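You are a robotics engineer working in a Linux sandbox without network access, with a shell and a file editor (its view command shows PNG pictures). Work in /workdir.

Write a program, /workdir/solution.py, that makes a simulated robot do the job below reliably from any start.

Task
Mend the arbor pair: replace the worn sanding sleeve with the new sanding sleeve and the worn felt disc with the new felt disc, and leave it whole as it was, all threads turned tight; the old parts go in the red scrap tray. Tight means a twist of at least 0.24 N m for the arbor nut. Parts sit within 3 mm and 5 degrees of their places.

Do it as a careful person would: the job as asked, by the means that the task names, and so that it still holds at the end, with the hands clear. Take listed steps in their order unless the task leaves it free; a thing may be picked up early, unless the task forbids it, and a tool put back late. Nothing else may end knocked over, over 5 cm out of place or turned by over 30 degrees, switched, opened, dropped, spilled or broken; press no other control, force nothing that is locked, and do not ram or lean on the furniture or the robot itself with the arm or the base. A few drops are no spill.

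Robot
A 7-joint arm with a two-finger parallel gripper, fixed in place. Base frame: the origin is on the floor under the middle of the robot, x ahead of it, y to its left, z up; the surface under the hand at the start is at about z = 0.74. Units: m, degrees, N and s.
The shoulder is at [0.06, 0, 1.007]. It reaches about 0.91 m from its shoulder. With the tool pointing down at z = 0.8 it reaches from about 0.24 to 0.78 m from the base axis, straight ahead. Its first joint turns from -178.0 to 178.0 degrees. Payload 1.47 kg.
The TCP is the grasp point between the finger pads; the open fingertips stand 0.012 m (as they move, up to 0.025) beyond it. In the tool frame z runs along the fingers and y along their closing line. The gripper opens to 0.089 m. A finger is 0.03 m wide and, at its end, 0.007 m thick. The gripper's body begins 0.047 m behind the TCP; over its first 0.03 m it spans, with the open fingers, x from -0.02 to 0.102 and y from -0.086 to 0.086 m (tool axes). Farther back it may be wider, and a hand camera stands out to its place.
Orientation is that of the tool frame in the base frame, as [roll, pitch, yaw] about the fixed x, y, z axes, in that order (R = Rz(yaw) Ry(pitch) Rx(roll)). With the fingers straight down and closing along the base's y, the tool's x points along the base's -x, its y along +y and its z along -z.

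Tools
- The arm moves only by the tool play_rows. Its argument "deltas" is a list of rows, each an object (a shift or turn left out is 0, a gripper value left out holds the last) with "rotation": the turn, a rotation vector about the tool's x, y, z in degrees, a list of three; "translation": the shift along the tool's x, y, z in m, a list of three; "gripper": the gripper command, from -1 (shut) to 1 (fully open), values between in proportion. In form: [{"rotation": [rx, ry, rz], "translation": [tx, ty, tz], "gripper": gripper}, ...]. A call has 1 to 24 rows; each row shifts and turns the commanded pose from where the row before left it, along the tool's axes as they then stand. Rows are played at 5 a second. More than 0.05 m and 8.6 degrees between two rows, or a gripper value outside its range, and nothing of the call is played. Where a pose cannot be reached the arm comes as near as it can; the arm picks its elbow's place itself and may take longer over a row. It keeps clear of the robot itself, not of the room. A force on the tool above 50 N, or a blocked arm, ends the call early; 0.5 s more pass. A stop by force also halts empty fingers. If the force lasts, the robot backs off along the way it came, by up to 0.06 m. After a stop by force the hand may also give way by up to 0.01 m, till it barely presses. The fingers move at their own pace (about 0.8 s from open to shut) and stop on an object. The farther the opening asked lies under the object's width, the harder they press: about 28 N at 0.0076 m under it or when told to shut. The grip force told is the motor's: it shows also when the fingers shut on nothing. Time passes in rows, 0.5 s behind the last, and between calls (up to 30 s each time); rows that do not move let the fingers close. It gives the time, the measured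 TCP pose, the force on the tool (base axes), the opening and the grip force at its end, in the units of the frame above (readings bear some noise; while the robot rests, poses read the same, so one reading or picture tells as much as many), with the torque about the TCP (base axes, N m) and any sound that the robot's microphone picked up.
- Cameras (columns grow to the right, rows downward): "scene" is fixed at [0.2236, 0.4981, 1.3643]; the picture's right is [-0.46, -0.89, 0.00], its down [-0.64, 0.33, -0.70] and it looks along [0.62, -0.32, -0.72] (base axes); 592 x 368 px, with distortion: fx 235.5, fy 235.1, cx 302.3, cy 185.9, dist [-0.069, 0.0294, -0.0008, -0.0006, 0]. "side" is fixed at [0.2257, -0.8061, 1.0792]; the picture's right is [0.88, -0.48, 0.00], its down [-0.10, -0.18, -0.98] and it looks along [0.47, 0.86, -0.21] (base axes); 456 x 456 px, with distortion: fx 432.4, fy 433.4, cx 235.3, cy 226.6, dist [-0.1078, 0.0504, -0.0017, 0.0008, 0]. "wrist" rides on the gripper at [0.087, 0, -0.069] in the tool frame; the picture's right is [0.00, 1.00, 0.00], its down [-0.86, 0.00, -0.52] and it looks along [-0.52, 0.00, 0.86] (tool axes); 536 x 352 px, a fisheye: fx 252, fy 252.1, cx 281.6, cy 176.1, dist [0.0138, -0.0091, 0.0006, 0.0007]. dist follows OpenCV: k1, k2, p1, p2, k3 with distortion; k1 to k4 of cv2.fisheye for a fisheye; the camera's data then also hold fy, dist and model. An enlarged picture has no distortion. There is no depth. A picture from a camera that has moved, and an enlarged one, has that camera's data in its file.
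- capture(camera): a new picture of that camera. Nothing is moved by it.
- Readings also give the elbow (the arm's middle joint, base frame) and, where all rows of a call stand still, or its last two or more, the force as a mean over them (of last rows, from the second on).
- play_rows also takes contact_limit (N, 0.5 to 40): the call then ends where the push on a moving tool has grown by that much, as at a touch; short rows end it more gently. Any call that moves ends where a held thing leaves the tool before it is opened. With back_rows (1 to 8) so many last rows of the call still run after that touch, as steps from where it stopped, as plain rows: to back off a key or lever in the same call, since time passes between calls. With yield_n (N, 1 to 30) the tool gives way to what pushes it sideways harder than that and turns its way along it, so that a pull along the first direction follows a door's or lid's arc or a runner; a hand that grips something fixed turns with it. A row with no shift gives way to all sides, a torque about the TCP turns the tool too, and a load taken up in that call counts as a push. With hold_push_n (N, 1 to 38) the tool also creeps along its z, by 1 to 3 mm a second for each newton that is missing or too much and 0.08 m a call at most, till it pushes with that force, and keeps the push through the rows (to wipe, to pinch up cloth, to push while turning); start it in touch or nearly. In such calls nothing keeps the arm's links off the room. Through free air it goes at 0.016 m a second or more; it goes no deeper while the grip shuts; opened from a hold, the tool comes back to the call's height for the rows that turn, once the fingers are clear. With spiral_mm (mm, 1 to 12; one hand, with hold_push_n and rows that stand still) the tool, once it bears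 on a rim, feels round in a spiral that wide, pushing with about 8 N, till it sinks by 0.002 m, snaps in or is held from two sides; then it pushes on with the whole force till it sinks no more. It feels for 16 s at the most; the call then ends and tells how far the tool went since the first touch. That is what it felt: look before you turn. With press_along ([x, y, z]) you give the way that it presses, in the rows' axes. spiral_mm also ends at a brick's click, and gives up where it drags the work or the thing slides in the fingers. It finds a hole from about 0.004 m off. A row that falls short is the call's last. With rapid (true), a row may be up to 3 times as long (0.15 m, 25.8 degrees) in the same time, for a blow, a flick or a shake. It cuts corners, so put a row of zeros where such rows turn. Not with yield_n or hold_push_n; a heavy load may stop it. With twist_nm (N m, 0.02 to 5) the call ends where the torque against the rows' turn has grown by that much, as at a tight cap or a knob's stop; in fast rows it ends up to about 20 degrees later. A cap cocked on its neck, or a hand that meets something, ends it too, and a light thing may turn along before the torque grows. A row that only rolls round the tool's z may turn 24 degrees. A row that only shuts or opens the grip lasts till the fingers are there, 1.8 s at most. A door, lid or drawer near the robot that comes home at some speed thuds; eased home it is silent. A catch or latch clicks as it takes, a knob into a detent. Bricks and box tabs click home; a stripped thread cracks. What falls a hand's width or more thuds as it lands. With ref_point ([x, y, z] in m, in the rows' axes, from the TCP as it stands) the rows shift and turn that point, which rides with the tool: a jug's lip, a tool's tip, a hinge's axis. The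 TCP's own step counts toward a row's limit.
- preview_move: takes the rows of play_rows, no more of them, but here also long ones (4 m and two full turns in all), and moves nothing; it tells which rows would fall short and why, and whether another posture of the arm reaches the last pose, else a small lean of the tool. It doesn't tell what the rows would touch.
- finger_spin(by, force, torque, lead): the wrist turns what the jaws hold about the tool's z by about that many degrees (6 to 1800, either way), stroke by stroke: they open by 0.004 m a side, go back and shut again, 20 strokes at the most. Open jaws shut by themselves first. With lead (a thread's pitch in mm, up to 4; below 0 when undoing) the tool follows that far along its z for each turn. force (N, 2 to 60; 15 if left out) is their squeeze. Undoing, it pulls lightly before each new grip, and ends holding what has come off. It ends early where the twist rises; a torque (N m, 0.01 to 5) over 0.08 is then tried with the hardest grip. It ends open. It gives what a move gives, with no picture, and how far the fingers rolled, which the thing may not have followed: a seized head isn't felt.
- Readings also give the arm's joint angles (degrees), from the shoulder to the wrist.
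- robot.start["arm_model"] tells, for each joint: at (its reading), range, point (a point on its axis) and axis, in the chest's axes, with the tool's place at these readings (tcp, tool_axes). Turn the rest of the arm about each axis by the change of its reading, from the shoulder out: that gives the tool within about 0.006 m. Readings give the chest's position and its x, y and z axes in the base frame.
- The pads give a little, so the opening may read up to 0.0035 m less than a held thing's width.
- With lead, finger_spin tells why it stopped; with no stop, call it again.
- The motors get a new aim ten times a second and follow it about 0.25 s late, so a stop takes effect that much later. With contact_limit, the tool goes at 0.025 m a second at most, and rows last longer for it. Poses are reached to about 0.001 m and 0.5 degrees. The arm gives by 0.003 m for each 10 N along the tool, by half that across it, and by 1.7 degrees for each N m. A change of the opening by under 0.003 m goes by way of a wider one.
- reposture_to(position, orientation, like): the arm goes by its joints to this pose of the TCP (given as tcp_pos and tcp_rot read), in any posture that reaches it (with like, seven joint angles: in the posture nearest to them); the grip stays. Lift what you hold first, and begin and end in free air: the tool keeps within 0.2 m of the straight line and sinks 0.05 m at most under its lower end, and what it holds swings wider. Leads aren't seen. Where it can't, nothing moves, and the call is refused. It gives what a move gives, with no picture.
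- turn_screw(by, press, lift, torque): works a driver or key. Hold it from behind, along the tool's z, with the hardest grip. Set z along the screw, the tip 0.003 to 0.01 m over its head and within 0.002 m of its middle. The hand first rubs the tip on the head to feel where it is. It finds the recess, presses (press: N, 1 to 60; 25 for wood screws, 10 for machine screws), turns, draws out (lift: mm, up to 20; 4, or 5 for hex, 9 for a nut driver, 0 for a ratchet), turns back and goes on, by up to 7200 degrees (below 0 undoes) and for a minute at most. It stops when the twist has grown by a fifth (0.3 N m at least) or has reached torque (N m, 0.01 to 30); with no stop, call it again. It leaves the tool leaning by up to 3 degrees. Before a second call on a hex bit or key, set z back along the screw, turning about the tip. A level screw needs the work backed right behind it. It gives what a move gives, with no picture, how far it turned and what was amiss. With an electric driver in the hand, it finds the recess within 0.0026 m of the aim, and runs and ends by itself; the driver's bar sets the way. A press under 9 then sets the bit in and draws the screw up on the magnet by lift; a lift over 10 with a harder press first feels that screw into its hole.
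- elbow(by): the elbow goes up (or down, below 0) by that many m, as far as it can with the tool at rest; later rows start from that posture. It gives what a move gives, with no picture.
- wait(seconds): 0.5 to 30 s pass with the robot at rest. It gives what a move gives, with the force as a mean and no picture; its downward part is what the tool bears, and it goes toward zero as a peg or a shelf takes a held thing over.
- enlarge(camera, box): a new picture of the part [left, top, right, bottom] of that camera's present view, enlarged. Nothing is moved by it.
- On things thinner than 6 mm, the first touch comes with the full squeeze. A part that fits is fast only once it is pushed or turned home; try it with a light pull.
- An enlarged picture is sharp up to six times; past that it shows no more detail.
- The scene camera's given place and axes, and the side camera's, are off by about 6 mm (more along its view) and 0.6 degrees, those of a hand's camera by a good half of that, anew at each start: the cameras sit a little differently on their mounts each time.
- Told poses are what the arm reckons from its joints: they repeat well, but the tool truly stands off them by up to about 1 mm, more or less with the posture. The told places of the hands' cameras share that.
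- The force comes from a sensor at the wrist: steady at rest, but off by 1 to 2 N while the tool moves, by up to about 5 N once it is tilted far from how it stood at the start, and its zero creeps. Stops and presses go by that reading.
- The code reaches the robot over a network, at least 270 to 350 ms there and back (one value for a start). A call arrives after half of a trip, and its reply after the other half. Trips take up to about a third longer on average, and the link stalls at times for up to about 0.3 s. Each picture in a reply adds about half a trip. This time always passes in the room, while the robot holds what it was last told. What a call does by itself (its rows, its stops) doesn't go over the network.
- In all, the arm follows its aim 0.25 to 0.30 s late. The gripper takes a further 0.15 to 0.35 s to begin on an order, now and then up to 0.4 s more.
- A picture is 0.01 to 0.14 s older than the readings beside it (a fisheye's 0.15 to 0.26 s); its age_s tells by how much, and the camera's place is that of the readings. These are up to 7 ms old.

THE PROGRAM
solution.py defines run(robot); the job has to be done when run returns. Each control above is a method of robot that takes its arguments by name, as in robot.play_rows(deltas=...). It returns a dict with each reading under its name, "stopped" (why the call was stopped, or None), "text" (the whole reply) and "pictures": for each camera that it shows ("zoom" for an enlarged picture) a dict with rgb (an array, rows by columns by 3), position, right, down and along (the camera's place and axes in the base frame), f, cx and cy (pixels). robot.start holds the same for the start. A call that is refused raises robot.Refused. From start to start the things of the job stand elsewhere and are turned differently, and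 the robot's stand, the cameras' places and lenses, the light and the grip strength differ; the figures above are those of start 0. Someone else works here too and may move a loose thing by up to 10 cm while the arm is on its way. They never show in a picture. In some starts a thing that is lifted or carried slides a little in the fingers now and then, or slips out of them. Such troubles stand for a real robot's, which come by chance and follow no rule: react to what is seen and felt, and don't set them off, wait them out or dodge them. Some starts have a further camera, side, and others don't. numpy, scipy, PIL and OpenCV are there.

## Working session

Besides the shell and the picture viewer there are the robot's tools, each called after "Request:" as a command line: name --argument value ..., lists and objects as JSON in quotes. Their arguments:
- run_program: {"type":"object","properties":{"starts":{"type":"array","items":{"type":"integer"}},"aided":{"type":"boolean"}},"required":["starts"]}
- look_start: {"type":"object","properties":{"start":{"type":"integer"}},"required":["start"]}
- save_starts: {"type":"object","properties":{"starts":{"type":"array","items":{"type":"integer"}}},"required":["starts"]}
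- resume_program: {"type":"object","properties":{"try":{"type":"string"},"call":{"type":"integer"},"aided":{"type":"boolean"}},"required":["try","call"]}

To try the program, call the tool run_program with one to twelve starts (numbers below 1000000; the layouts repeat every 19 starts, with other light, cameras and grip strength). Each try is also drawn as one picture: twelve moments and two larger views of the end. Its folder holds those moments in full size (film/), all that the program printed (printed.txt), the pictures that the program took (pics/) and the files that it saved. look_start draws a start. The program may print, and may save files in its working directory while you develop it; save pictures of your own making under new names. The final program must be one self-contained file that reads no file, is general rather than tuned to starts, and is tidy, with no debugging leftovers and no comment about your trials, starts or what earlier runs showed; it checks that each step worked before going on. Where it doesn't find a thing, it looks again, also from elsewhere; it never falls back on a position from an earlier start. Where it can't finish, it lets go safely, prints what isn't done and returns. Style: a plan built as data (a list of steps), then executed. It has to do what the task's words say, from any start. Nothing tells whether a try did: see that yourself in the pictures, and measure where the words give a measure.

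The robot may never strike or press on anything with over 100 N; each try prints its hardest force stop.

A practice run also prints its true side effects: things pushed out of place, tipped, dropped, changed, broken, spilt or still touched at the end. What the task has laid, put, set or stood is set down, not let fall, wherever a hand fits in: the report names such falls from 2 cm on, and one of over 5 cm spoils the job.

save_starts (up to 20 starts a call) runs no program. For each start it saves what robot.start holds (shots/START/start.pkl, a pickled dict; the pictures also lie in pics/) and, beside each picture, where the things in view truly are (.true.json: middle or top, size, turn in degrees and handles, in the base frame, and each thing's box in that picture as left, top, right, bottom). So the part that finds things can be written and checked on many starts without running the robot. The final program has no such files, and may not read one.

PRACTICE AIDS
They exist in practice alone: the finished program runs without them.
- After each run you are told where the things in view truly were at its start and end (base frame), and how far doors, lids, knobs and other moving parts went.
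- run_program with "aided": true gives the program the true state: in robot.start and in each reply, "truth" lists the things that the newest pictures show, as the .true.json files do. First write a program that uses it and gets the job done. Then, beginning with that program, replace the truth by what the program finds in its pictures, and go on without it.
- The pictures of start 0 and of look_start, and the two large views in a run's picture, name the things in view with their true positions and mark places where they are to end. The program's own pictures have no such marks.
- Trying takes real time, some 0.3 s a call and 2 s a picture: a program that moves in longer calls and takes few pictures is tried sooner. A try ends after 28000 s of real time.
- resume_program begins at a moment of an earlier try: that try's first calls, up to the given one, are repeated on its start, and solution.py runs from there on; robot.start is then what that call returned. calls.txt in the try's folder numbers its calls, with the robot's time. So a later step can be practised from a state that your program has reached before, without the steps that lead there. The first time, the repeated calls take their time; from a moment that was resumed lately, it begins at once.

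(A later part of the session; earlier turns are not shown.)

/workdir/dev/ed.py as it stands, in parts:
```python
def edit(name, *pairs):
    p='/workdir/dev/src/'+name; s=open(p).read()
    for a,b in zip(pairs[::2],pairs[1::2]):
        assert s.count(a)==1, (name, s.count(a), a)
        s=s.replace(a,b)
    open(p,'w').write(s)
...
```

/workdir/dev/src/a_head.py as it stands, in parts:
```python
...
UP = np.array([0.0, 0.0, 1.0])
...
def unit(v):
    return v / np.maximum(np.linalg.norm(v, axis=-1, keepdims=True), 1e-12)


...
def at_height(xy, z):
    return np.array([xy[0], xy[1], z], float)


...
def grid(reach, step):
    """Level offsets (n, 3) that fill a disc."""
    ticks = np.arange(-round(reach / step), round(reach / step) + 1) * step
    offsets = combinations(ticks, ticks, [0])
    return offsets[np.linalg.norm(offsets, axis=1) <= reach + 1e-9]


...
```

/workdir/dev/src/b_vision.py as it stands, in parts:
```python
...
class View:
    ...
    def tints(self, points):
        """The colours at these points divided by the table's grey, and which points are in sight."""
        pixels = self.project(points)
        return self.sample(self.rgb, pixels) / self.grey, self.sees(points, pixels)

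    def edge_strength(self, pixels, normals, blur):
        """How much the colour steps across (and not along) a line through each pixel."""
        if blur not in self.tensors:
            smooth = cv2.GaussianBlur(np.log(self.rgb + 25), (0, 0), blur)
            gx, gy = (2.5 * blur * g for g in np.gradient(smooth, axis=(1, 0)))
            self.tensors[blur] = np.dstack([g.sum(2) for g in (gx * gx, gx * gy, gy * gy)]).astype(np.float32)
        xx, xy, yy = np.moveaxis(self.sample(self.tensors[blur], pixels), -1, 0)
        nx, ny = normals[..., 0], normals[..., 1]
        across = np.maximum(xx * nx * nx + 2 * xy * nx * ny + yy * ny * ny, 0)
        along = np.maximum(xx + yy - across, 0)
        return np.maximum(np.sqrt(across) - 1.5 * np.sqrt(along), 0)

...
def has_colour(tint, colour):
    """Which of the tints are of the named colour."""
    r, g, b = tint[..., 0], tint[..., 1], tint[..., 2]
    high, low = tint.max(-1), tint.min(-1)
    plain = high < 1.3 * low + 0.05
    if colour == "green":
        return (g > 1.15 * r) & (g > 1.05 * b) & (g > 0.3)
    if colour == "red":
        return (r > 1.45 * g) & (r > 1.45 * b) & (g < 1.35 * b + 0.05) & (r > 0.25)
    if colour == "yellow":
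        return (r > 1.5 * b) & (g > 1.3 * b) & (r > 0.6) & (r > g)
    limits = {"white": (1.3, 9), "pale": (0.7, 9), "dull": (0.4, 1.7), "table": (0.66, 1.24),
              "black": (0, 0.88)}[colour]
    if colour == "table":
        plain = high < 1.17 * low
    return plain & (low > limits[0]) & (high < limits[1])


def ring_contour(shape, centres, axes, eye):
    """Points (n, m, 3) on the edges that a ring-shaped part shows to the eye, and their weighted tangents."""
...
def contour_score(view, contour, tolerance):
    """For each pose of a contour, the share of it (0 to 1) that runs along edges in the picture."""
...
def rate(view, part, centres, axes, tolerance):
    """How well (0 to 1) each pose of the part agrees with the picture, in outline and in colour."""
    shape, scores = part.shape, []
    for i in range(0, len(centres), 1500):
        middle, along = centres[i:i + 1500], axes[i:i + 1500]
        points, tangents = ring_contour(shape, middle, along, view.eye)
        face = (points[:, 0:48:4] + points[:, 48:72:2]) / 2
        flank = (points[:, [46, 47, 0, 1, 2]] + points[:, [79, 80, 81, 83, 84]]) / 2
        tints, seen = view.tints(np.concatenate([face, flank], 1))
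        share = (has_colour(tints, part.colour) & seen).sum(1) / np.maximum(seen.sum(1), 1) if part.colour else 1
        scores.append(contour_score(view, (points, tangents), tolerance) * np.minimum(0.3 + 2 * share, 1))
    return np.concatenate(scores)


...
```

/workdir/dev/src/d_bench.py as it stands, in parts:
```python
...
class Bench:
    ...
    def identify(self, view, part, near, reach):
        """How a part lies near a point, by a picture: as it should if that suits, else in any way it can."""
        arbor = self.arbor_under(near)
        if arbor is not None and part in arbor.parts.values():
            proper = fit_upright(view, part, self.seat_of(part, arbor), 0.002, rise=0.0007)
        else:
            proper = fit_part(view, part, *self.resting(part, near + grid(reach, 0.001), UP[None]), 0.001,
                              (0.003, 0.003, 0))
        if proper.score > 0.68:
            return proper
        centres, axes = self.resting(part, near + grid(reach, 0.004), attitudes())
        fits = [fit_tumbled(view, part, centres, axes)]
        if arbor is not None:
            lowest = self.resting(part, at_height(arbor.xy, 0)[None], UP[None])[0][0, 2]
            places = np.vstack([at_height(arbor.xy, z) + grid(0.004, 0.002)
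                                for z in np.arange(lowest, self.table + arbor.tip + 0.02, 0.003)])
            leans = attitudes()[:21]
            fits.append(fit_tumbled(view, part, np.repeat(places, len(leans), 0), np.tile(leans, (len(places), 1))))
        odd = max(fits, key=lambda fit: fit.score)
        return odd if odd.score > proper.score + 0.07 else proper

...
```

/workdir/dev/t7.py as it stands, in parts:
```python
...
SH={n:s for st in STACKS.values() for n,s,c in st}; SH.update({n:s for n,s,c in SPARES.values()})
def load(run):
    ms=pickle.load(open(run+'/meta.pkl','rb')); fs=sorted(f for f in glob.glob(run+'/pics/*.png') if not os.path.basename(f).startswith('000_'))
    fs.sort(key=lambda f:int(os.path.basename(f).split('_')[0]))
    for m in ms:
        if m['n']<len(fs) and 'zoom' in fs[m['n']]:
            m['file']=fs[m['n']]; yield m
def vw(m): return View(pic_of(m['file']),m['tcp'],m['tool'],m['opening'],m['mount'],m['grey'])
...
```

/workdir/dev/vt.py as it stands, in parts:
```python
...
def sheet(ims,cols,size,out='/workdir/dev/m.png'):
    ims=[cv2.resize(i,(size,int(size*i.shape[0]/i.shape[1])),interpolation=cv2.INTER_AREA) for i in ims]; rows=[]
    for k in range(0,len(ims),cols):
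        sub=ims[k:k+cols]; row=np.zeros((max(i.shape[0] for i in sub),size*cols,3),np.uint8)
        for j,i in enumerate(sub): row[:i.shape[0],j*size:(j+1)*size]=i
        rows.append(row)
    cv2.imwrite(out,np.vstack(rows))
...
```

```bash
cd /workdir; cat dev/t9.py dev/t11.py dev/hook.py dev/drop.py dev/collect.py dev/build.sh dev/lg.sh dev/ed.py
```

```text
import sys,json,pickle,glob,time,os,collections
for f in ('a_head','b_vision','c_survey','d_bench'): exec(open(f'/workdir/dev/src/{f}.py').read())
_v=open('/workdir/dev/vt.py').read(); exec(_v[_v.index('def pic_of'):])
def files(run):
    fs=[f for f in glob.glob(run+'/pics/*.png') if not os.path.basename(f).startswith('000_')]
    return sorted(fs,key=lambda f:int(os.path.basename(f).split('_')[0]))
def recs(pat='016_*'):
    for run in sorted(glob.glob('/workdir/runs/'+pat)):
        fs=files(run)
        for r in pickle.load(open(run+'/recs.pkl','rb')):
            r['file']=fs[r['n']]; r['run']=run; yield r
def vw(m): return View(pic_of(m['file']),m['tcp'],m['tool'],m['opening'],m['mount'],m['grey'])
def bench_of(r):
    b=Bench(); s=r['bench']; b.table=s['table']; b.plate=Spot(*s['plate']); b.tray=Spot(*s['tray']); b.leaflet=s['leaflet'] and Spot(*s['leaflet'])
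    for n,(xy,ps) in s['arbors'].items():
        b.arbors[n].xy=xy
        for k,(c,a) in ps.items(): b.arbors[n].parts[k].centre=c; b.arbors[n].parts[k].axis=a
    return b
exec(open('/workdir/dev/t9.py').read())
rng=np.random.default_rng(0); ims=[]; pos=[]; neg=[]; t0=time.time(); nims=[]
half=int(sys.argv[1])
for i,r in enumerate(recs()):
    if r['kind']!='zoom' or (i//2)%2!=half: continue
    t=r['truth']; b=bench_of(r); part=b.arbors[r['key'][0]].parts[r['key'][1]]; v=vw(r); tc=np.array(t['centre'])
    if tc[2]<0.7: continue
    now=[x for x in r['things'] if x['name']==t['name'] and 'centre' in x]
    if now: t=min(now,key=lambda x:np.linalg.norm(x['centre']-tc)); 
    if np.linalg.norm(t['centre']-tc)>0.01: continue
    near=tc+np.r_[rng.uniform(-.008,.008,2),0]
    f=b.identify(v,part,near,0.02); tilt=min(t['tilt'],180-t['tilt'])
    e=np.linalg.norm(f.centre-t['centre'])*1000; pos.append(f.score)
    if e>5 or f.score<0.62 or abs(slant(f.axis)-tilt)>8:
        print(r['run'][-2:],t['name'],'tilt',tilt,'->',round(float(slant(f.axis))),'err',(f.centre-t['centre'])*1000,round(f.score,2))
        ims.append(draw(v,[ring(v,part.shape,f)],1,f"{t['name']} {f.score:.2f}"))
    # negatives: another part, which is far from here
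    allp=[p for a in b.arbors.values() for p in a.parts.values() if p.name!=part.name and all(apart(x['centre'],tc)>0.07 for x in r['things'] if x['name']==p.name and 'centre' in x)]
    part.centre=None
    for p in rng.choice(allp,2,replace=False):
        f=b.identify(v,p,near,0.02); neg.append(f.score)
        if f.score>0.5: print('   NEG',r['run'][-2:],p.name,'on',t['name'],round(f.score,2),round(float(slant(f.axis)))); nims.append(draw(v,[ring(v,p.shape,f)],1,f"NEG {p.name} {f.score:.2f}"))
print('pos',np.percentile(pos,[0,10,50]),len(pos),'neg',np.percentile(neg,[50,90,100]),len(neg),time.time()-t0)
pickle.dump((ims,nims),open(f'/tmp/ims{half}.pkl','wb'))


# ======================= development logging (not part of the final program)
import pickle as _pk, time as _tm, traceback as _tb
np.set_printoptions(suppress=True, precision=1, linewidth=200)
_LOG = open('ev.txt', 'w'); _ST = dict(n=0, truth={}, t=0, job=None, depth=0, pics=[])
def _P(*a): print(f"{_ST['n']:4d} {_ST['t']:6.1f}" + ' ' * _ST['depth'], *a, file=_LOG, flush=True)
class _Robot:
    def __init__(s, r): s.r = r; s.start = r.start; s.Refused = r.Refused
    def __getattr__(s, name):
        def call(**kw):
            r = getattr(s.r, name)(**kw); _ST['n'] += 1; _ST['t'] = r.get('time', _ST['t'])
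            t = r.get('truth')
            if t: _ST['things'] = t['things'] if isinstance(t, dict) else t
            opts = {k: v for k, v in kw.items() if k not in ('deltas', 'camera')}
            if 'tcp_pos' in r:
                g = [d['gripper'] for d in kw.get('deltas', []) if 'gripper' in d]
                arm = _ST['job'].arm if _ST['job'] else None
                _P('.', name[:4], len(kw.get('deltas', [])), opts if name == 'play_rows' and opts else '', f'g{g[0]:.2f}' if g else '', np.array(r['tcp_pos']) * 1000, r['tcp_rot'], 'F', r['wrist_force'], 'Tz', r['torque'][2], 'w', r['grip_width'], r['finger_force'], 'q7', r['joint angles'][6], 'STOP ' + r['text'].split('\n')[0][:0] + str(r['stopped'])[:150] if r['stopped'] else '', ('SND ' + str(r.get('sound'))) if r.get('sound') else '')
            else: _P('.', name, opts)
            return r
        return call
def _true(name, near):
    c = [x for x in _ST.get('things', []) if x['name'] == name and 'centre' in x]
    return min(c, key=lambda x: np.linalg.norm(np.array(x['centre']) - near)) if c else None
def _wrap(cls, name, after=None):
    f = getattr(cls, name)
    def g(self, *a, **k):
        _P('>', name, *[getattr(x, 'name', '') for x in a]); _ST['depth'] += 1
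        try: r = f(self, *a, **k)
        except Exception as e: _P('EXC', name, repr(e)); raise
        finally: _ST['depth'] -= 1
        if after: after(self, r, *a)
        return r
    setattr(cls, name, g)
def _err(part, centre):
    t = _true(part.name, centre)
    return ('err', (centre - t['centre']) * 1000, 'tilt', t['tilt']) if t else ()
def _meta(kind, job, part, **kw):
    v = _ST['view']; t = _true(part.name, part.centre) if part.centre is not None else None
    _ST['pics'].append(dict(n=_ST['vn'], kind=kind, part=part.name, tcp=v.tcp, tool=v.tool, opening=v.opening, mount=job.arm.mount, grey=v.grey, table=job.bench.table, truth=t, fits=_ST['fits'][:], **kw))
    _pk.dump(_ST['pics'], open('meta.pkl', 'wb'))
_vo = Arm.view_of
def _view_of(self, p):
    _ST['view'] = _vo(self, p); _ST['vn'] = _ST.get('vn', -1) + 1; _ST['fits'] = []; return _ST['view']
Arm.view_of = _view_of
_fp = fit_part
def fit_part(*a, **k):
    r = _fp(*a, **k); _ST['fits'].append(tuple(r)); return r
def _sc(): return [round(f[2], 2) for f in _ST['fits']]
def _a_inspect(job, r, part):
    _P('INSPECT', part.name, r, _sc(), part.centre * 1000, 'slant', round(float(slant(part.axis)), 1), *_err(part, part.centre)); _meta('inspect', job, part, centre=part.centre.copy())
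def _a_hand(job, r):
    a = job.arm; c = a.tcp + a.tool @ a.held_centre; t = _true(a.held.name, c)
    _P('INHAND', a.held.name, r, _sc(), 'was', _ST['was'] * 1000, 'fits', *[(f[0] - a.tcp) @ a.tool * 1000 for f in _ST['fits']], 'tilts', [round(float(np.degrees((f[1] @ a.tool)[0] * np.sign((f[1] @ a.tool)[2]))), 1) for f in _ST['fits']], *(('true', (t['centre'] - a.tcp) @ a.tool * 1000, t['tilt']) if t else ())); _meta('hand', job, a.held, was=_ST['was'], was_axis=_ST['was_axis'])
_lh = Job.look_in_hand
def _look_in_hand(self): _ST['was'] = self.arm.held_centre.copy(); _ST['was_axis'] = self.arm.held_axis.copy(); return _lh(self)
Job.look_in_hand = _look_in_hand
def _a_stock(job, r):
    b = job.bench; _P('STOCK table', round(b.table, 4), 'grey', job.arm.grey, 'mount', job.arm.mount[:3] * 1000, np.round(np.degrees(job.arm.mount[3:]) * 10), 'scores', [x and round(x.score, 2) for x in (b.plate, b.tray, b.leaflet)])
    for a in b.arbors.values(): _P('STOCK', a.xy * 1000, a.spare.name, None if a.spare.centre is None else a.spare.centre * 1000, a.spare.axis)
def _a_tray(job, r):
    t = [x for x in _ST.get('things', []) if x['name'] == 'arbor scrap']
    _P('TRAY', job.bench.tray.xy * 1000, round(job.bench.tray.yaw, 1), round(job.bench.tray.score, 2), *((t[0]['top'], t[0]['yaw']) if t else ()))
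_ch = Bench.choose
def _choose(self, poses, costs, hull, part):
    r = _ch(self, poses, costs, hull, part); _P('CHOOSE', r[:3] * 1000, 'turn', round(r[3] - azimuth(r)), 'pitch', r[4], 'room', round(self.clearance(r[None], hull, part)[0] * 1000, 1)); return r
Bench.choose = _choose
for _n, _a in dict(inspect=_a_inspect, look_in_hand=_a_hand, take_stock=_a_stock, locate_tray=_a_tray, search=None, survey=None, measure=None, lay_aside=None, scrap=None, fit=None, screw_on=None, tighten=None, take=None, unscrew=None, run_down=None, slide_on=None, set_down=None, stand_clear=None, reach_round=None, lift=None,
                   nut_holds=lambda j, r: _P('HOLDS', r)).items(): _wrap(Job, _n, _a)
_ca = Arm.correct_aim
def _correct(self, d):
    print(round(d, 3), *np.round((self.tcp - self.aim) * 1000, 2), *np.round(Rotation.from_matrix(self.tool @ self.aim_tool.T).as_rotvec(degrees=True), 2), *np.round(self.doubt, 2), file=_INN, flush=True); r = _ca(self, d); (r or _P("SHORT")); return r
_INN = open('inn.txt', 'w'); Arm.correct_aim = _correct
_ji = Job.__init__
def _init(self, robot): _ji(self, robot); _ST['job'] = self
Job.__init__ = _init
_run = run
def run(robot):
    try: _run(_Robot(robot))
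    except Exception: _P(_tb.format_exc()); print(_tb.format_exc()[-600:])
    _P('END cpu', round(_tm.process_time()))

# ======================= fault injection (development only)
_RNG = None
_play = Arm.play
def _play_drop(self, rows, **options):
    global _RNG
    if _RNG is None: _RNG = np.random.default_rng(int(abs(self.robot.start['pictures']['wrist']['rgb'].astype(int).sum())) % 100000)
    if self.held is not None and not options and len(rows) > 7 and abs(rows[1].get('rotation', [0, 0, 0])[2]) < 20:
        p = 0.12 if self.held.shape is SPACER else 0.5 if self.held.shape is SLEEVE else 0.22
        if _ST.get('drops', {}).get(id(self.held), 0) < 1 and _RNG.random() < p:
            _ST.setdefault('drops', {})[id(self.held)] = 1
            k = int(_RNG.integers(0, len(rows) - 4)); rows = [dict(r) for r in rows[:k + 6]]
            rows[k]['gripper'] = float(min(2 * (2 * self.held.shape.radius + 0.02) / MAX_OPENING - 1, 1))
            _P('DROP', self.held.name, k)
            _play(self, rows); self.note(self.robot.wait(seconds=1.0))
            part, self.held = self.held, None
            raise Slipped(f'the {part.name} was dropped')
    return _play(self, rows, **options)
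Arm.play = _play_drop

# ======================= data collection (development only)
import copy as _cp
def run(robot):
    robot = _Robot(robot); job = Job(robot); arm, bench = job.arm, job.bench
    rng = np.random.default_rng(int(robot.start['pictures']['wrist']['rgb'].astype(int).sum()) % 100000)
    recs = []
    def snap():
        return dict(table=bench.table, plate=tuple(bench.plate), tray=tuple(bench.tray), leaflet=bench.leaflet and tuple(bench.leaflet),
                    arbors={n: (a.xy.copy(), {k: (None if p.centre is None else p.centre.copy(), p.axis.copy()) for k, p in a.parts.items()}) for n, a in bench.arbors.items()})
    def rec(kind, key, **kw):
        v = _ST['view']
        recs.append(dict(n=_ST['vn'], kind=kind, key=key, tcp=v.tcp, tool=v.tool, opening=v.opening, mount=arm.mount, grey=v.grey, things=_ST.get('things'), bench=snap(), **kw))
        _pk.dump(recs, open('recs.pkl', 'wb'))
    def truth_of(part, near):
        c = [x for x in _ST.get('things', []) if x['name'] == part.name and 'centre' in x]
        c = [x for x in c if all(np.linalg.norm(np.array(x['centre']) - o.centre) > 0.004 for o in bench.others(part) if o.name == part.name)]
        return min(c, key=lambda x: np.linalg.norm(np.array(x['centre']) - near)) if c else None
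    try:
        job.survey(); job.measure()
        _pk.dump(dict(bare=job.bare_table, views=[(v.tcp, v.tool, v.opening) for v in job.overview.views]), open('over.pkl', 'wb'))
        keys = [('sand', 'arbor nut'), ('sand', 'brass spacer'), ('sand', 'flange'), ('sand', 'worn sanding sleeve'), ('sand', 'new sanding sleeve'), ('buff', 'new felt disc'),
                ('buff', 'arbor nut'), ('buff', 'flange'), ('buff', 'waxed felt disc'), ('buff', 'brass spacer'), ('buff', 'worn felt disc')]
        for key in keys:
            part = bench.arbors[key[0]].parts[key[1]]
            try:
                job.take(part)
                mode = rng.random()
                for _ in range(50):
                    xy = bench.plate.xy + rng.uniform(-0.17, 0.17, 2)
                    if mode < 0.3: xy = bench.plate.xy + rng.uniform(-0.06, 0.06, 2)
                    if 0.38 < apart(xy, SHOULDER) < 0.66 and bench.leaflet_distance(at_height(xy, bench.table + 0.1)) > 0.08: break
                pitch = 0 if mode < 0.15 else rng.uniform(35, 60)
                pose = within_reach(np.array([*xy, bench.table + 0.075, azimuth(xy) + rng.uniform(30, 90), pitch]))
                while bench.clearance(pose[None], arm.hull(), part)[0] < 0.012: pose = within_reach(raised(pose, 0.005))
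                job.travel(pose)
                arm.let_go()
            except Lost as e: _P('lost', e)
            arm.held = None; robot.wait(seconds=2); near = part.centre.copy(); arm.grip(MAX_OPENING)
            arm.glide(raised(arm.pose, 0.05)); part.centre = None; t = None
            for turn, height in ((90, 0.26), (210, 0.3)):
                job.look_over(near, turn, height, 0.45 * height); t = truth_of(part, near) or t; rec('wide', key, near=near, truth=t)
                if t is not None and apart(t['centre'], near) < 0.4:
                    arm.zoom(np.array(t['centre']), 0.06); rec('zoom', key, truth=t)
            print(key[1][-6:], t and (t['centre'], t['tilt']), end='; ')
            if t is not None:
                part.centre = np.array(t['centre']); part.axis = UP if t['tilt'] < 20 or t['tilt'] > 160 else np.array([1.0, 0, 0])
                if bench.arbor_under(part.centre) is not None and part.centre[2] > bench.table + 0.03: break
    except Exception: _P(_tb.format_exc()); print(_tb.format_exc()[-200:])
#!/bin/bash
cd /workdir; cat dev/src/[a-z]_*.py > dev/core.py
if [ "$1" = final ]; then cp dev/core.py solution.py; else cat dev/core.py dev/hook.py $2 > solution.py; fi
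python3 -c "import ast;ast.parse(open('/workdir/solution.py').read())" && wc -l solution.py
#!/bin/bash
# lg.sh RUN PATTERN NLINES : compact log after the last line matching the pattern
f=runs/$1/ev.txt; n=$(grep -n "$2" $f | tail -1 | cut -d: -f1)
tail -n +$n $f | grep -v "${4:-enlarge\|> inspect\|capture}" | head -$3 | sed 's/ Tz [-0-9.]*//; s/q7 [-0-9.]*//; s/stopped in row/row/; s/: the force on the tool changed.*//; s/  */ /g; s/worn sanding //; s/contact_limit/cl/' | cut -d' ' -f2,4- | cut -c1-150
def edit(name, *pairs):
    p='/workdir/dev/src/'+name; s=open(p).read()
    for a,b in zip(pairs[::2],pairs[1::2]):
        assert s.count(a)==1, (name, s.count(a), a)
        s=s.replace(a,b)
    open(p,'w').write(s)
def between(name, a, b, new):
    p='/workdir/dev/src/'+name; s=open(p).read()
    assert s.count(a)==1, (name, s.count(a), a)
    i=s.index(a); j=s.index(b,i+len(a)) if b else len(s)
    open(p,'w').write(s[:i]+new+s[j:])
```

```bash
cd /workdir; python3 - <<'E'
exec(open('/workdir/dev/ed.py').read())
edit('d_bench.py','''            places = np.vstack([at_height(arbor.xy, z) + grid(0.004, 0.002)
                                for z in np.arange(lowest, self.table + arbor.tip + 0.02, 0.003)])''','''            places = np.vstack([at_height(arbor.xy, z) + grid(0.004, 0.002)
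                                for z in np.arange(lowest, max(lowest, self.table + arbor.tip) + 0.02, 0.003)])''')
E
cat dev/t7.py; cat dev/t10.py; sed -n '/def pic_of/,$p' dev/vt.py; ls runs | tr '\n' ' '
```

```text
exec(open('/workdir/dev/vt.py').read())
import os,collections
SH={n:s for st in STACKS.values() for n,s,c in st}; SH.update({n:s for n,s,c in SPARES.values()})
def load(run):
    ms=pickle.load(open(run+'/meta.pkl','rb')); fs=sorted(f for f in glob.glob(run+'/pics/*.png') if not os.path.basename(f).startswith('000_'))
    fs.sort(key=lambda f:int(os.path.basename(f).split('_')[0]))
    for m in ms:
        if m['n']<len(fs) and 'zoom' in fs[m['n']]:
            m['file']=fs[m['n']]; yield m
def vw(m): return View(pic_of(m['file']),m['tcp'],m['tool'],m['opening'],m['mount'],m['grey'])
def contour2(shape,c,ax,eye,d,sq):
    out=[]
    for k in range(len(c)):
        p,t=ring_contour(shape,c[k:k+1],ax[k:k+1],eye,sq[k])
        rad=p[0]-c[k]; rad-= (rad@ax[k])[:,None]*ax[k]; rad=unit(rad)
        dd=np.r_[[d[k,0]]*48,[d[k,1]]*24,[d[k,2]]*20,[d[k,3]]*(p.shape[1]-92)]
        out.append((p[0]+rad*dd[:,None],t[0]))
    return np.array([o[0] for o in out]),np.array([o[1] for o in out])
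if __name__=='__main__' and len(sys.argv)>1 and sys.argv[1]=='go':
    res=collections.defaultdict(list)
    for run in sorted(glob.glob('/workdir/runs/012_*')):
        for m in load(run):
            t=m['truth']
            if not t or t['tilt']>0 : continue
            sh=SH[m['part']]; v=vw(m)
            if m['kind']=='inspect':
                c=m['centre'].copy()
                if np.linalg.norm(c-t['centre'])>0.002: continue
                if t['centre'][2]>0.741+sh.height/2: continue
                c[2]=0.74+sh.height/2
            else:
                c=m['fits'][0][0].copy(); 
                if abs(c[2]-t['centre'][2])>0.0012: continue
            def co(P):
                sq=np.array([v.tool@np.diag([1+p[6],1+p[7],1])@v.tool.T for p in P])
                return contour2(sh,c+np.c_[P[:,:2],0*P[:,0]],np.tile(UP,(len(P),1)),v.eye,P[:,2:6],sq)
            pin=1-m['opening']/0.05 if (m['kind']=='hand' and sh is SLEEVE) else 0
            sp=[.002,.002,.001,.001,.001,.001]+([0.04,0.0] if pin else [0,0])
            P=refine(v,co,[0,0,0,0,0,0,0,-pin],sp,0.0015)
            e=(c+[P[0],P[1],0]-t['centre'])@v.tool
            res[m['part'],m['kind']].append([*e[:2]*1000,*P[2:6]*1000,P[6]*25,pin*25])
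    for k in sorted(res):
        a=np.array(res[k]); print(k,len(a),'mean',a.mean(0),'sd',a.std(0))
# regular close looks: old score vs new score
exec(open('/workdir/dev/t7.py').read())
COL={n:c for st in STACKS.values() for n,s,c in st}; COL.update({n:c for n,s,c in SPARES.values()})
res=collections.defaultdict(list)
for run in sorted(glob.glob('/workdir/runs/014_*'))[::2]:
    for m in load(run):
        t=m['truth']
        if not t or m['kind']!='inspect' or np.linalg.norm(m['centre']-t['centre'])>0.003 or t['tilt']>2: continue
        v=vw(m); p=Part(m['part'],SH[m['part']],COL[m['part']],0)
        f=fit_upright(v,p,m['fits'][0][0],0.004)
        where='arbor' if t['centre'][2]>0.77 else 'table'
        res[m['part'],where].append([m['fits'][0][2],f.score,np.linalg.norm(f.centre-m['fits'][0][0])*1000])
for k in sorted(res):
    a=np.array(res[k]); print(k,len(a),'mean',a.mean(0),'min',a.min(0)[:2],'max',a.max(0)[2].round(2))
def pic_of(png):
    p=json.load(open(png[:-4]+'.json')); p['rgb']=cv2.imread(png)[...,::-1].copy(); return p
def view_of(p,opening,mount=np.zeros(6),grey=np.array([146.,144,141])):
    A=np.array([p['right'],p['down'],p['along']],float).T
    M=np.array([[0,1,0],[-0.856,0,-0.517],[-0.517,0,0.856]]).T
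    R=A@M.T; t=np.array(p['position'])-R@[0.0868,0,-0.0686]
    return View(p,t,R,opening,mount,grey)
def draw(view,contours,scale=1,txt=''):
    im=np.ascontiguousarray(view.rgb[...,::-1]).astype(np.uint8); im=cv2.resize(im,None,fx=scale,fy=scale,interpolation=cv2.INTER_CUBIC)
    for c in contours:
        px,n,_l,s=view.trace(*c)
        for q,ok in zip(px[0],s[0]): cv2.circle(im,tuple(int(round(((v+.5)*scale-.5)*8)) for v in q),10,(0,255,0) if ok else (0,0,255),-1,cv2.LINE_AA,3)
    cv2.putText(im,txt,(4,16),0,0.5,(0,255,255),1); return im
def ring(view,shape,f): return ring_contour(shape,f.centre[None],f.axis[None],view.eye)
def sheet(ims,cols,size,out='/workdir/dev/m.png'):
    ims=[cv2.resize(i,(size,int(size*i.shape[0]/i.shape[1])),interpolation=cv2.INTER_AREA) for i in ims]; rows=[]
    for k in range(0,len(ims),cols):
        sub=ims[k:k+cols]; row=np.zeros((max(i.shape[0] for i in sub),size*cols,3),np.uint8)
        for j,i in enumerate(sub): row[:i.shape[0],j*size:(j+1)*size]=i
        rows.append(row)
    cv2.imwrite(out,np.vstack(rows))
np.set_printoptions(suppress=True,precision=2,linewidth=160)
002_start0 003_start0 004_start0 005_start0 006_start0 007_start1 007_start15 007_start3 007_start5 008_start10 008_start11 008_start13 008_start16 008_start28 008_start29 008_start8 008_start9 009_start5 010_start5 010_start6 011_start1 011_start3 011_start5 012_start0 012_start15 012_start17 012_start2 012_start3 012_start4 012_start5 012_start7 013_start7 014_start1 014_start10 014_start11 014_start12 014_start13 014_start14 014_start15 014_start4 014_start6 014_start7 014_start8 014_start9 015_start1 015_start21 015_start23 015_start25 015_start27 015_start30 015_start35 015_start37 016_start39 016_start42 016_start44 016_start47 016_start49 016_start52 016_start54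 
```

```bash
cd /workdir; cat > dev/t12.py <<'E'
exec(open('/workdir/dev/t7.py').read())
res=collections.defaultdict(list)
for run in sorted(glob.glob('/workdir/runs/014_*')+glob.glob('/workdir/runs/012_*')+glob.glob('/workdir/runs/015_*')):
    if not os.path.exists(run+'/meta.pkl'): continue
    for m in load(run):
        t=m['truth']
        if not t or m['kind']!='inspect' or np.linalg.norm(m['centre']-t['centre'])>0.003 or t['tilt']>2: continue
        v=vw(m); sh=SH[m['part']]
        points,_=ring_contour(sh,m['centre'][None],UP[None],v.eye)
        face=(points[:,0:48:4]+points[:,48:72:2])/2
        flank=(points[:,[46,47,0,1,2]]+points[:,[79,80,81,83,84]])/2
        tf,sf=v.tints(face); tk,sk=v.tints(flank)
        res[m['part']].append((tf[0],sf[0],tk[0],sk[0],run[-7:]))
pickle.dump(dict(res),open('/tmp/tints.pkl','wb'))
for k in sorted(res):
    f=np.array([np.median(a[0][a[1]],0) for a in res[k] if a[1].any()]); fl=np.array([np.median(a[2][a[3]],0) for a in res[k] if a[3].any()])
    for nm,a in (('face',f),('flank',fl)):
        print(f'{k:20s}',nm,len(a),'G pct',np.percentile(a[:,1],[0,5,50,95,100]),'r/g',np.percentile(a[:,0]/a[:,1],[0,50,100]),'b/g',np.percentile(a[:,2]/a[:,1],[0,50,100]))
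E
python3 dev/t12.py
```

```text
arbor nut            face 169 G pct [0.28 0.31 0.38 0.5  0.77] r/g [0.96 1.   1.04] b/g [1.   1.05 1.09]
arbor nut            flank 169 G pct [0.14 0.17 0.23 0.31 0.57] r/g [0.86 1.01 1.23] b/g [0.89 0.99 1.08]
brass spacer         face 178 G pct [0.67 0.89 1.04 1.3  1.61] r/g [1.13 1.23 1.33] b/g [0.42 0.48 0.53]
brass spacer         flank 178 G pct [0.14 0.17 0.52 0.97 1.18] r/g [1.22 1.27 1.75] b/g [0.22 0.48 0.54]
flange               face 163 G pct [1.17 1.24 1.42 1.71 2.01] r/g [0.95 1.   1.02] b/g [0.99 1.01 1.03]
flange               flank 163 G pct [0.54 0.6  0.75 0.94 1.19] r/g [0.75 1.   1.33] b/g [0.5  0.9  1.02]
new felt disc        face 41 G pct [1.27 1.32 1.51 1.72 1.9 ] r/g [0.98 1.01 1.03] b/g [0.93 0.95 0.99]
new felt disc        flank 41 G pct [0.7  0.71 0.78 0.94 1.1 ] r/g [1.01 1.05 1.13] b/g [0.87 0.9  0.95]
new sanding sleeve   face 71 G pct [0.37 0.39 0.49 0.56 0.61] r/g [1.61 1.88 1.97] b/g [0.8  0.83 0.87]
new sanding sleeve   flank 71 G pct [0.18 0.22 0.25 0.31 0.33] r/g [1.88 1.98 2.16] b/g [0.69 0.78 0.83]
waxed felt disc      face 74 G pct [1.01 1.05 1.19 1.41 1.57] r/g [1.17 1.22 1.24] b/g [0.46 0.47 0.49]
waxed felt disc      flank 74 G pct [0.28 0.53 0.67 0.84 0.95] r/g [1.24 1.3  1.55] b/g [0.35 0.43 0.49]
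worn felt disc       face 36 G pct [0.32 0.34 0.4  0.55 0.62] r/g [1.   1.03 1.06] b/g [0.96 0.99 1.01]
worn felt disc       flank 36 G pct [0.04 0.05 0.17 0.23 0.25] r/g [0.97 1.16 4.34] b/g [0.71 0.94 1.06]
worn sanding sleeve  face 47 G pct [0.99 1.01 1.13 1.27 1.36] r/g [1.02 1.03 1.05] b/g [0.93 0.95 0.95]
worn sanding sleeve  flank 47 G pct [0.09 0.25 0.52 0.64 0.68] r/g [1.01 1.06 3.16] b/g [0.79 0.88 1.  ]
```

```bash
cd /workdir; (python3 dev/t11.py 0 > /tmp/o0.txt 2>&1 &); python3 dev/t11.py 1 > /tmp/o1.txt 2>&1; sleep 20; cat /tmp/o0.txt /tmp/o1.txt
```

```text
39 worn sanding sleeve tilt 8 -> 0 err [ 3.81 -2.01  7.1 ] 0.71
39 flange tilt 14 -> 0 err [ 2.26 -0.11  2.  ] 0.78
   NEG 39 new felt disc on waxed felt disc 0.75 15
39 worn felt disc tilt 0 -> 0 err [2.16 0.1  6.1 ] 0.75
   NEG 42 worn sanding sleeve on new sanding sleeve 0.55 84
   NEG 42 worn felt disc on new felt disc 0.74 0
42 arbor nut tilt 0 -> 0 err [-1.57 -0.04  1.3 ] 0.53
   NEG 42 new felt disc on waxed felt disc 0.53 40
   NEG 44 worn sanding sleeve on flange 0.55 85
   NEG 44 flange on new felt disc 0.58 74
44 worn felt disc tilt 18 -> 17 err [2.11 0.66 6.24] 0.81
47 arbor nut tilt 90 -> 82 err [ 4.75 -0.02 12.05] 0.67
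   NEG 49 worn felt disc on new felt disc 0.68 0
49 arbor nut tilt 0 -> 0 err [-0.52 -0.5   1.1 ] 0.51
49 waxed felt disc tilt 0 -> 42 err [ 0.22 -1.1  13.48] 0.56
   NEG 49 flange on waxed felt disc 0.6 33
49 worn felt disc tilt 21 -> 11 err [ 2.86 -3.19  9.2 ] 0.68
52 arbor nut tilt 0 -> 0 err [-0.25  1.77  0.4 ] 0.59
52 worn sanding sleeve tilt 0 -> 0 err [ 12.74 -13.56 -17.1 ] 0.47
52 new sanding sleeve tilt 0 -> 0 err [-12.04 -13.83  -0.1 ] 0.01
52 new felt disc tilt 0 -> 0 err [-10.9   -0.33  -0.1 ] 0.03
52 arbor nut tilt 0 -> 57 err [25.77 -5.8  81.69] 0.64
   NEG 54 worn felt disc on new felt disc 0.61 28
54 arbor nut tilt 34 -> 14 err [ 2.24 -1.57 -3.95] 0.62
   NEG 54 worn sanding sleeve on flange 0.53 0
54 waxed felt disc tilt 0 -> 4 err [ 1.45  4.55 11.71] 0.76
   NEG 54 worn felt disc on waxed felt disc 0.62 26
pos [0.01 0.58 0.8 ] 59 neg [0.29 0.49 0.75] 118 76.17029619216919
39 new sanding sleeve tilt 90 -> 0 err [-14.95  -7.96  -5.9 ] 0.0
39 arbor nut tilt 0 -> 0 err [-1.97  0.06  0.6 ] 0.51
39 flange tilt 14 -> 0 err [-0.93 -1.76  2.  ] 0.78
39 worn felt disc tilt 0 -> 0 err [-2.05 -3.23  6.1 ] 0.69
   NEG 42 worn sanding sleeve on new sanding sleeve 0.57 87
   NEG 42 worn felt disc on new felt disc 0.75 0
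   NEG 49 worn felt disc on new felt disc 0.76 0
49 waxed felt disc tilt 0 -> 8 err [-8.16 -4.71 22.39] 0.68
52 arbor nut tilt 0 -> 0 err [-0.03  0.28  0.4 ] 0.58
52 worn sanding sleeve tilt 0 -> 23 err [-21.04 -22.96 -40.1 ] 0.77
52 new sanding sleeve tilt 0 -> 0 err [ -7.5 -16.4  -0.1] 0.04
52 new felt disc tilt 0 -> 0 err [-11.65  -4.31  -0.1 ] 0.0
52 arbor nut tilt 0 -> 66 err [-14.2   -4.11  67.24] 0.24
   NEG 54 worn felt disc on new felt disc 0.58 0
54 arbor nut tilt 34 -> 66 err [-2.12 -6.59 15.42] 0.47
pos [0.   0.57 0.81] 59 neg [0.27 0.47 0.76] 118 75.23574829101562
```

```bash
cd /workdir; python3 - <<'E'
import pickle,sys
exec(open('/workdir/dev/t9.py').read())
a,n=pickle.load(open('/tmp/ims0.pkl','rb')); b,m=pickle.load(open('/tmp/ims1.pkl','rb'))
print(len(a),len(n),len(b),len(m))
sheet(a+b[:7],7,240,'/tmp/pos.png'); sheet(n+m,5,240,'/tmp/neg.png')
E
```

```text
16 11 11 4
```

View /tmp/pos.png

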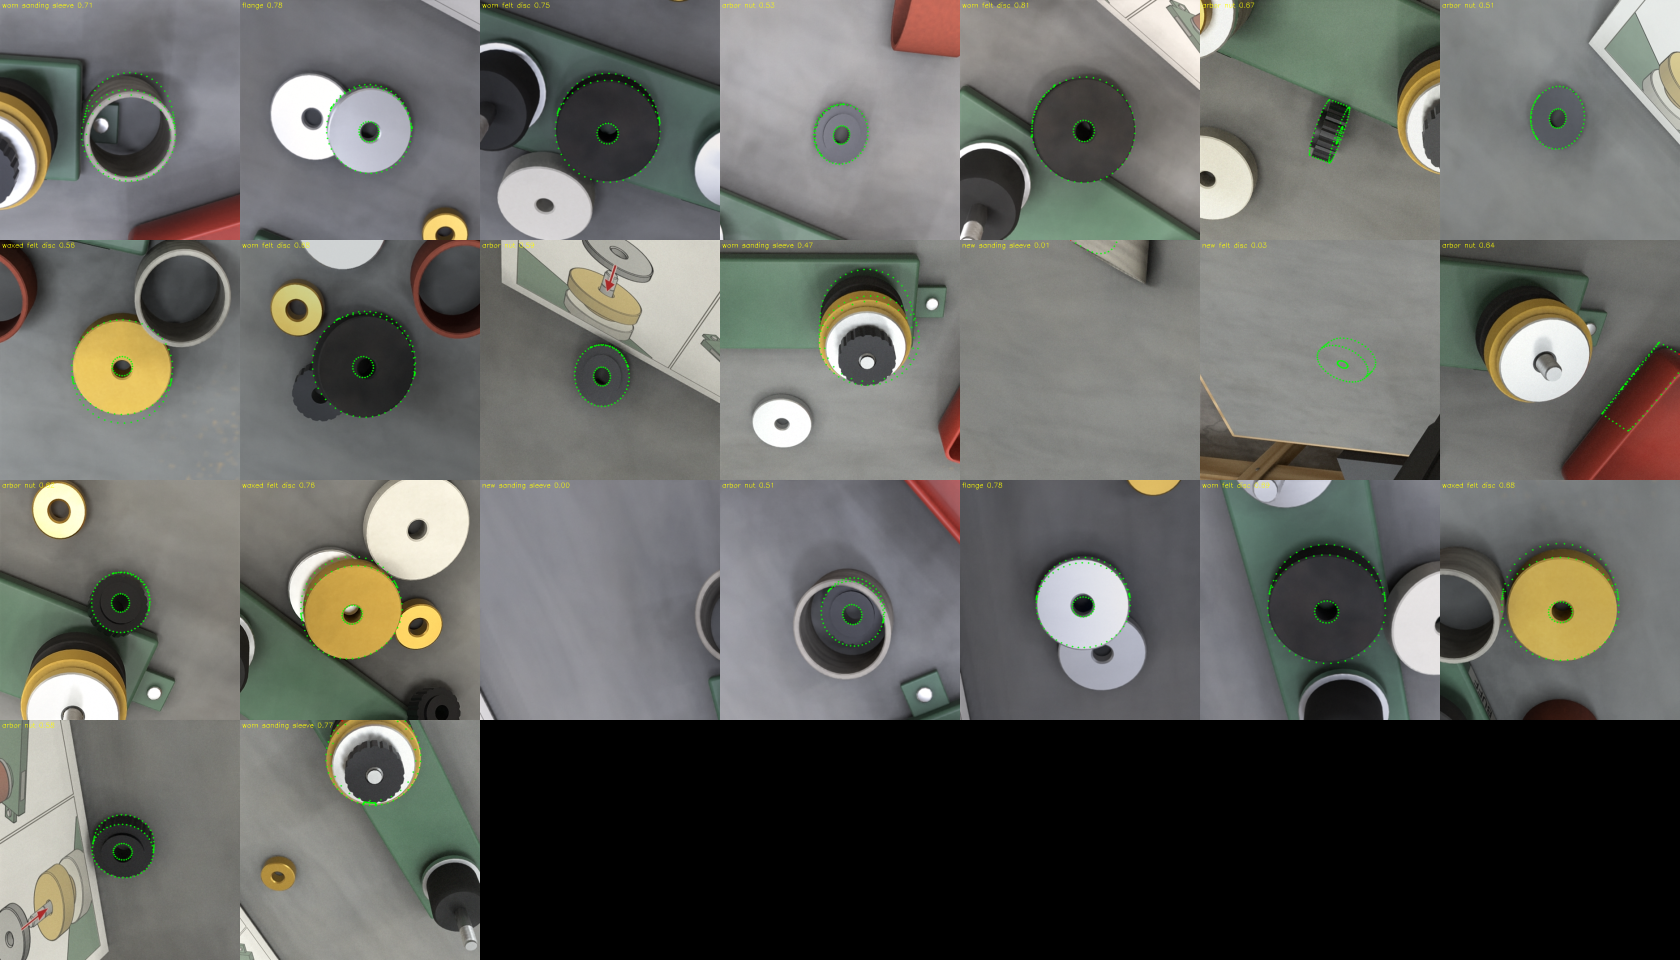

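View /tmp/neg.png

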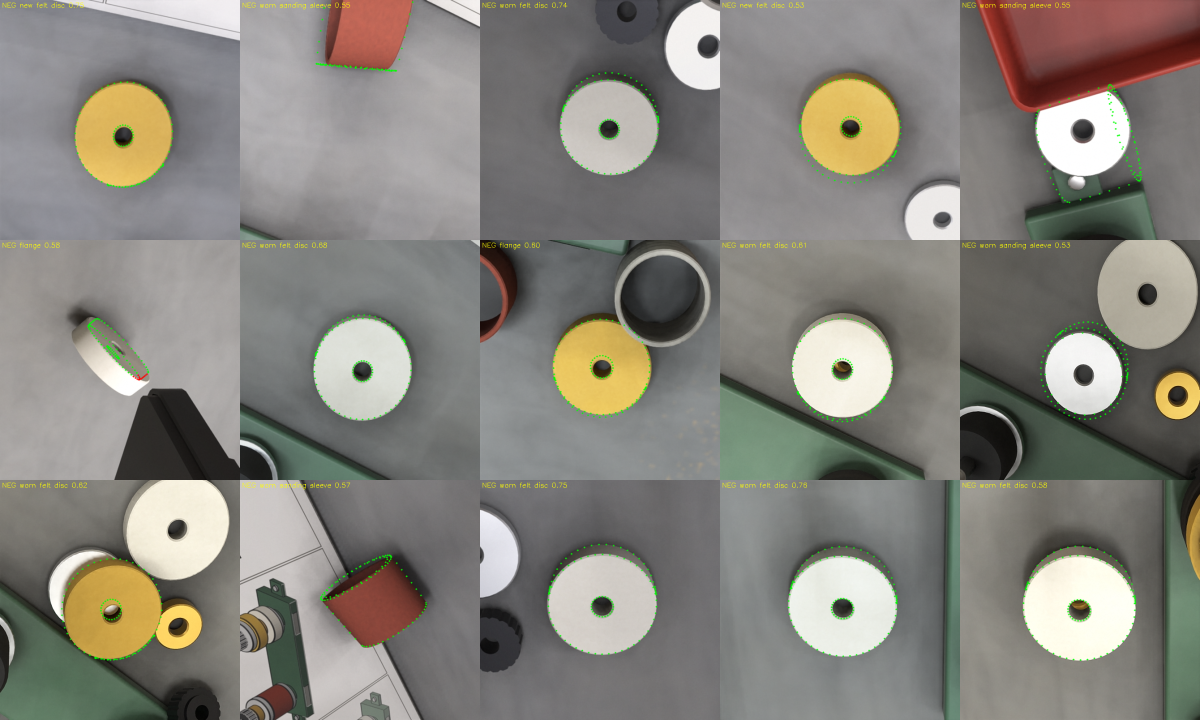

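```bash
cd /workdir; python3 - <<'E'
exec(open('/workdir/dev/ed.py').read())
edit('b_vision.py','''        tints, seen = view.tints(np.concatenate([face, flank], 1))
        share = (has_colour(tints, part.colour) & seen).sum(1) / np.maximum(seen.sum(1), 1) if part.colour else 1
        scores.append(contour_score(view, (points, tangents), tolerance) * np.minimum(0.3 + 2 * share, 1))
''','''        facing = (unit(view.eye - middle) * along).sum(1) ** 2
        share = facing * view.share(face, part.colour) + (1 - facing) * view.share(flank, part.colour)
        scores.append(contour_score(view, (points, tangents), tolerance) * np.clip(2.5 * share - 0.25, 0.3, 1))
''','''    def edge_strength(self''','''    def share(self, points, colour):
        """For each row of points, the share of those in sight that show a colour (None: any)."""
        tints, seen = self.tints(points)
        return (has_colour(tints, colour) & seen).sum(-1) / np.maximum(seen.sum(-1), 1) if colour else 1

    def edge_strength(self''','''"black": (0, 0.88)}''','''"black": (0, 0.8)}''')
E
(python3 dev/t10.py > /tmp/o2.txt 2>&1 &);  python3 dev/t11.py 0 > /tmp/o0.txt 2>&1; cat /tmp/o2.txt; grep -v "^52" /tmp/o0.txt
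```

```text
('arbor nut', 'arbor') 23 mean [0.71 0.71 0.01] min [0.32 0.33] max 0.11
('arbor nut', 'table') 20 mean [0.79 0.79 0.01] min [0.78 0.78] max 0.02
('brass spacer', 'arbor') 20 mean [0.68 0.68 0.02] min [0.62 0.62] max 0.15
('brass spacer', 'table') 20 mean [0.84 0.84 0.04] min [0.83 0.82] max 0.14
('flange', 'arbor') 20 mean [0.73 0.72 0.02] min [0.68 0.68] max 0.04
('flange', 'table') 22 mean [0.79 0.79 0.1 ] min [0.76 0.78] max 0.55
('new felt disc', 'arbor') 5 mean [0.74 0.73 0.01] min [0.73 0.72] max 0.02
('new felt disc', 'table') 6 mean [0.87 0.87 0.02] min [0.84 0.85] max 0.03
('new sanding sleeve', 'arbor') 5 mean [0.83 0.82 0.02] min [0.82 0.81] max 0.03
('new sanding sleeve', 'table') 7 mean [0.87 0.87 0.03] min [0.84 0.84] max 0.05
('waxed felt disc', 'arbor') 10 mean [0.71 0.71 0.03] min [0.7 0.7] max 0.07
('waxed felt disc', 'table') 10 mean [0.85 0.85 0.03] min [0.85 0.85] max 0.04
('worn felt disc', 'arbor') 5 mean [0.71 0.7  0.03] min [0.69 0.68] max 0.04
('worn felt disc', 'table') 5 mean [0.86 0.86 0.02] min [0.85 0.85] max 0.04
('worn sanding sleeve', 'arbor') 5 mean [0.71 0.71 0.03] min [0.68 0.69] max 0.04
('worn sanding sleeve', 'table') 5 mean [0.83 0.84 2.36] min [0.81 0.82] max 4.94
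39 brass spacer tilt 0 -> 20 err [-0.42  1.9   7.66] 0.23
39 worn sanding sleeve tilt 8 -> 0 err [ 3.81 -2.01  7.1 ] 0.71
39 flange tilt 14 -> 0 err [ 2.26 -0.11  2.  ] 0.78
39 worn felt disc tilt 0 -> 0 err [2.16 0.1  6.1 ] 0.75
42 brass spacer tilt 0 -> 7 err [ 2.41 -1.58  7.11] 0.45
42 arbor nut tilt 0 -> 0 err [-1.57 -0.04  1.3 ] 0.18
   NEG 44 flange on new felt disc 0.58 74
44 worn felt disc tilt 18 -> 17 err [2.11 0.66 6.24] 0.81
47 arbor nut tilt 90 -> 82 err [ 4.75 -0.02 12.05] 0.67
49 arbor nut tilt 0 -> 0 err [-0.52 -0.5   1.1 ] 0.51
49 waxed felt disc tilt 0 -> 42 err [ 0.22 -1.1  13.48] 0.56
49 brass spacer tilt 0 -> 0 err [-0.66 -0.42  0.6 ] 0.25
49 worn felt disc tilt 21 -> 11 err [ 2.86 -3.19  9.2 ] 0.68
54 brass spacer tilt 0 -> 49 err [-1.35 -1.17  9.81] 0.36
54 arbor nut tilt 34 -> 14 err [ 2.24 -1.57 -3.95] 0.62
   NEG 54 worn sanding sleeve on flange 0.53 0
54 waxed felt disc tilt 0 -> 4 err [ 1.45  4.55 11.71] 0.76
54 brass spacer tilt 0 -> 0 err [-0.46 -0.56  0.3 ] 0.37
pos [0.01 0.37 0.79] 59 neg [0.26 0.4  0.58] 118 76.53644633293152
```

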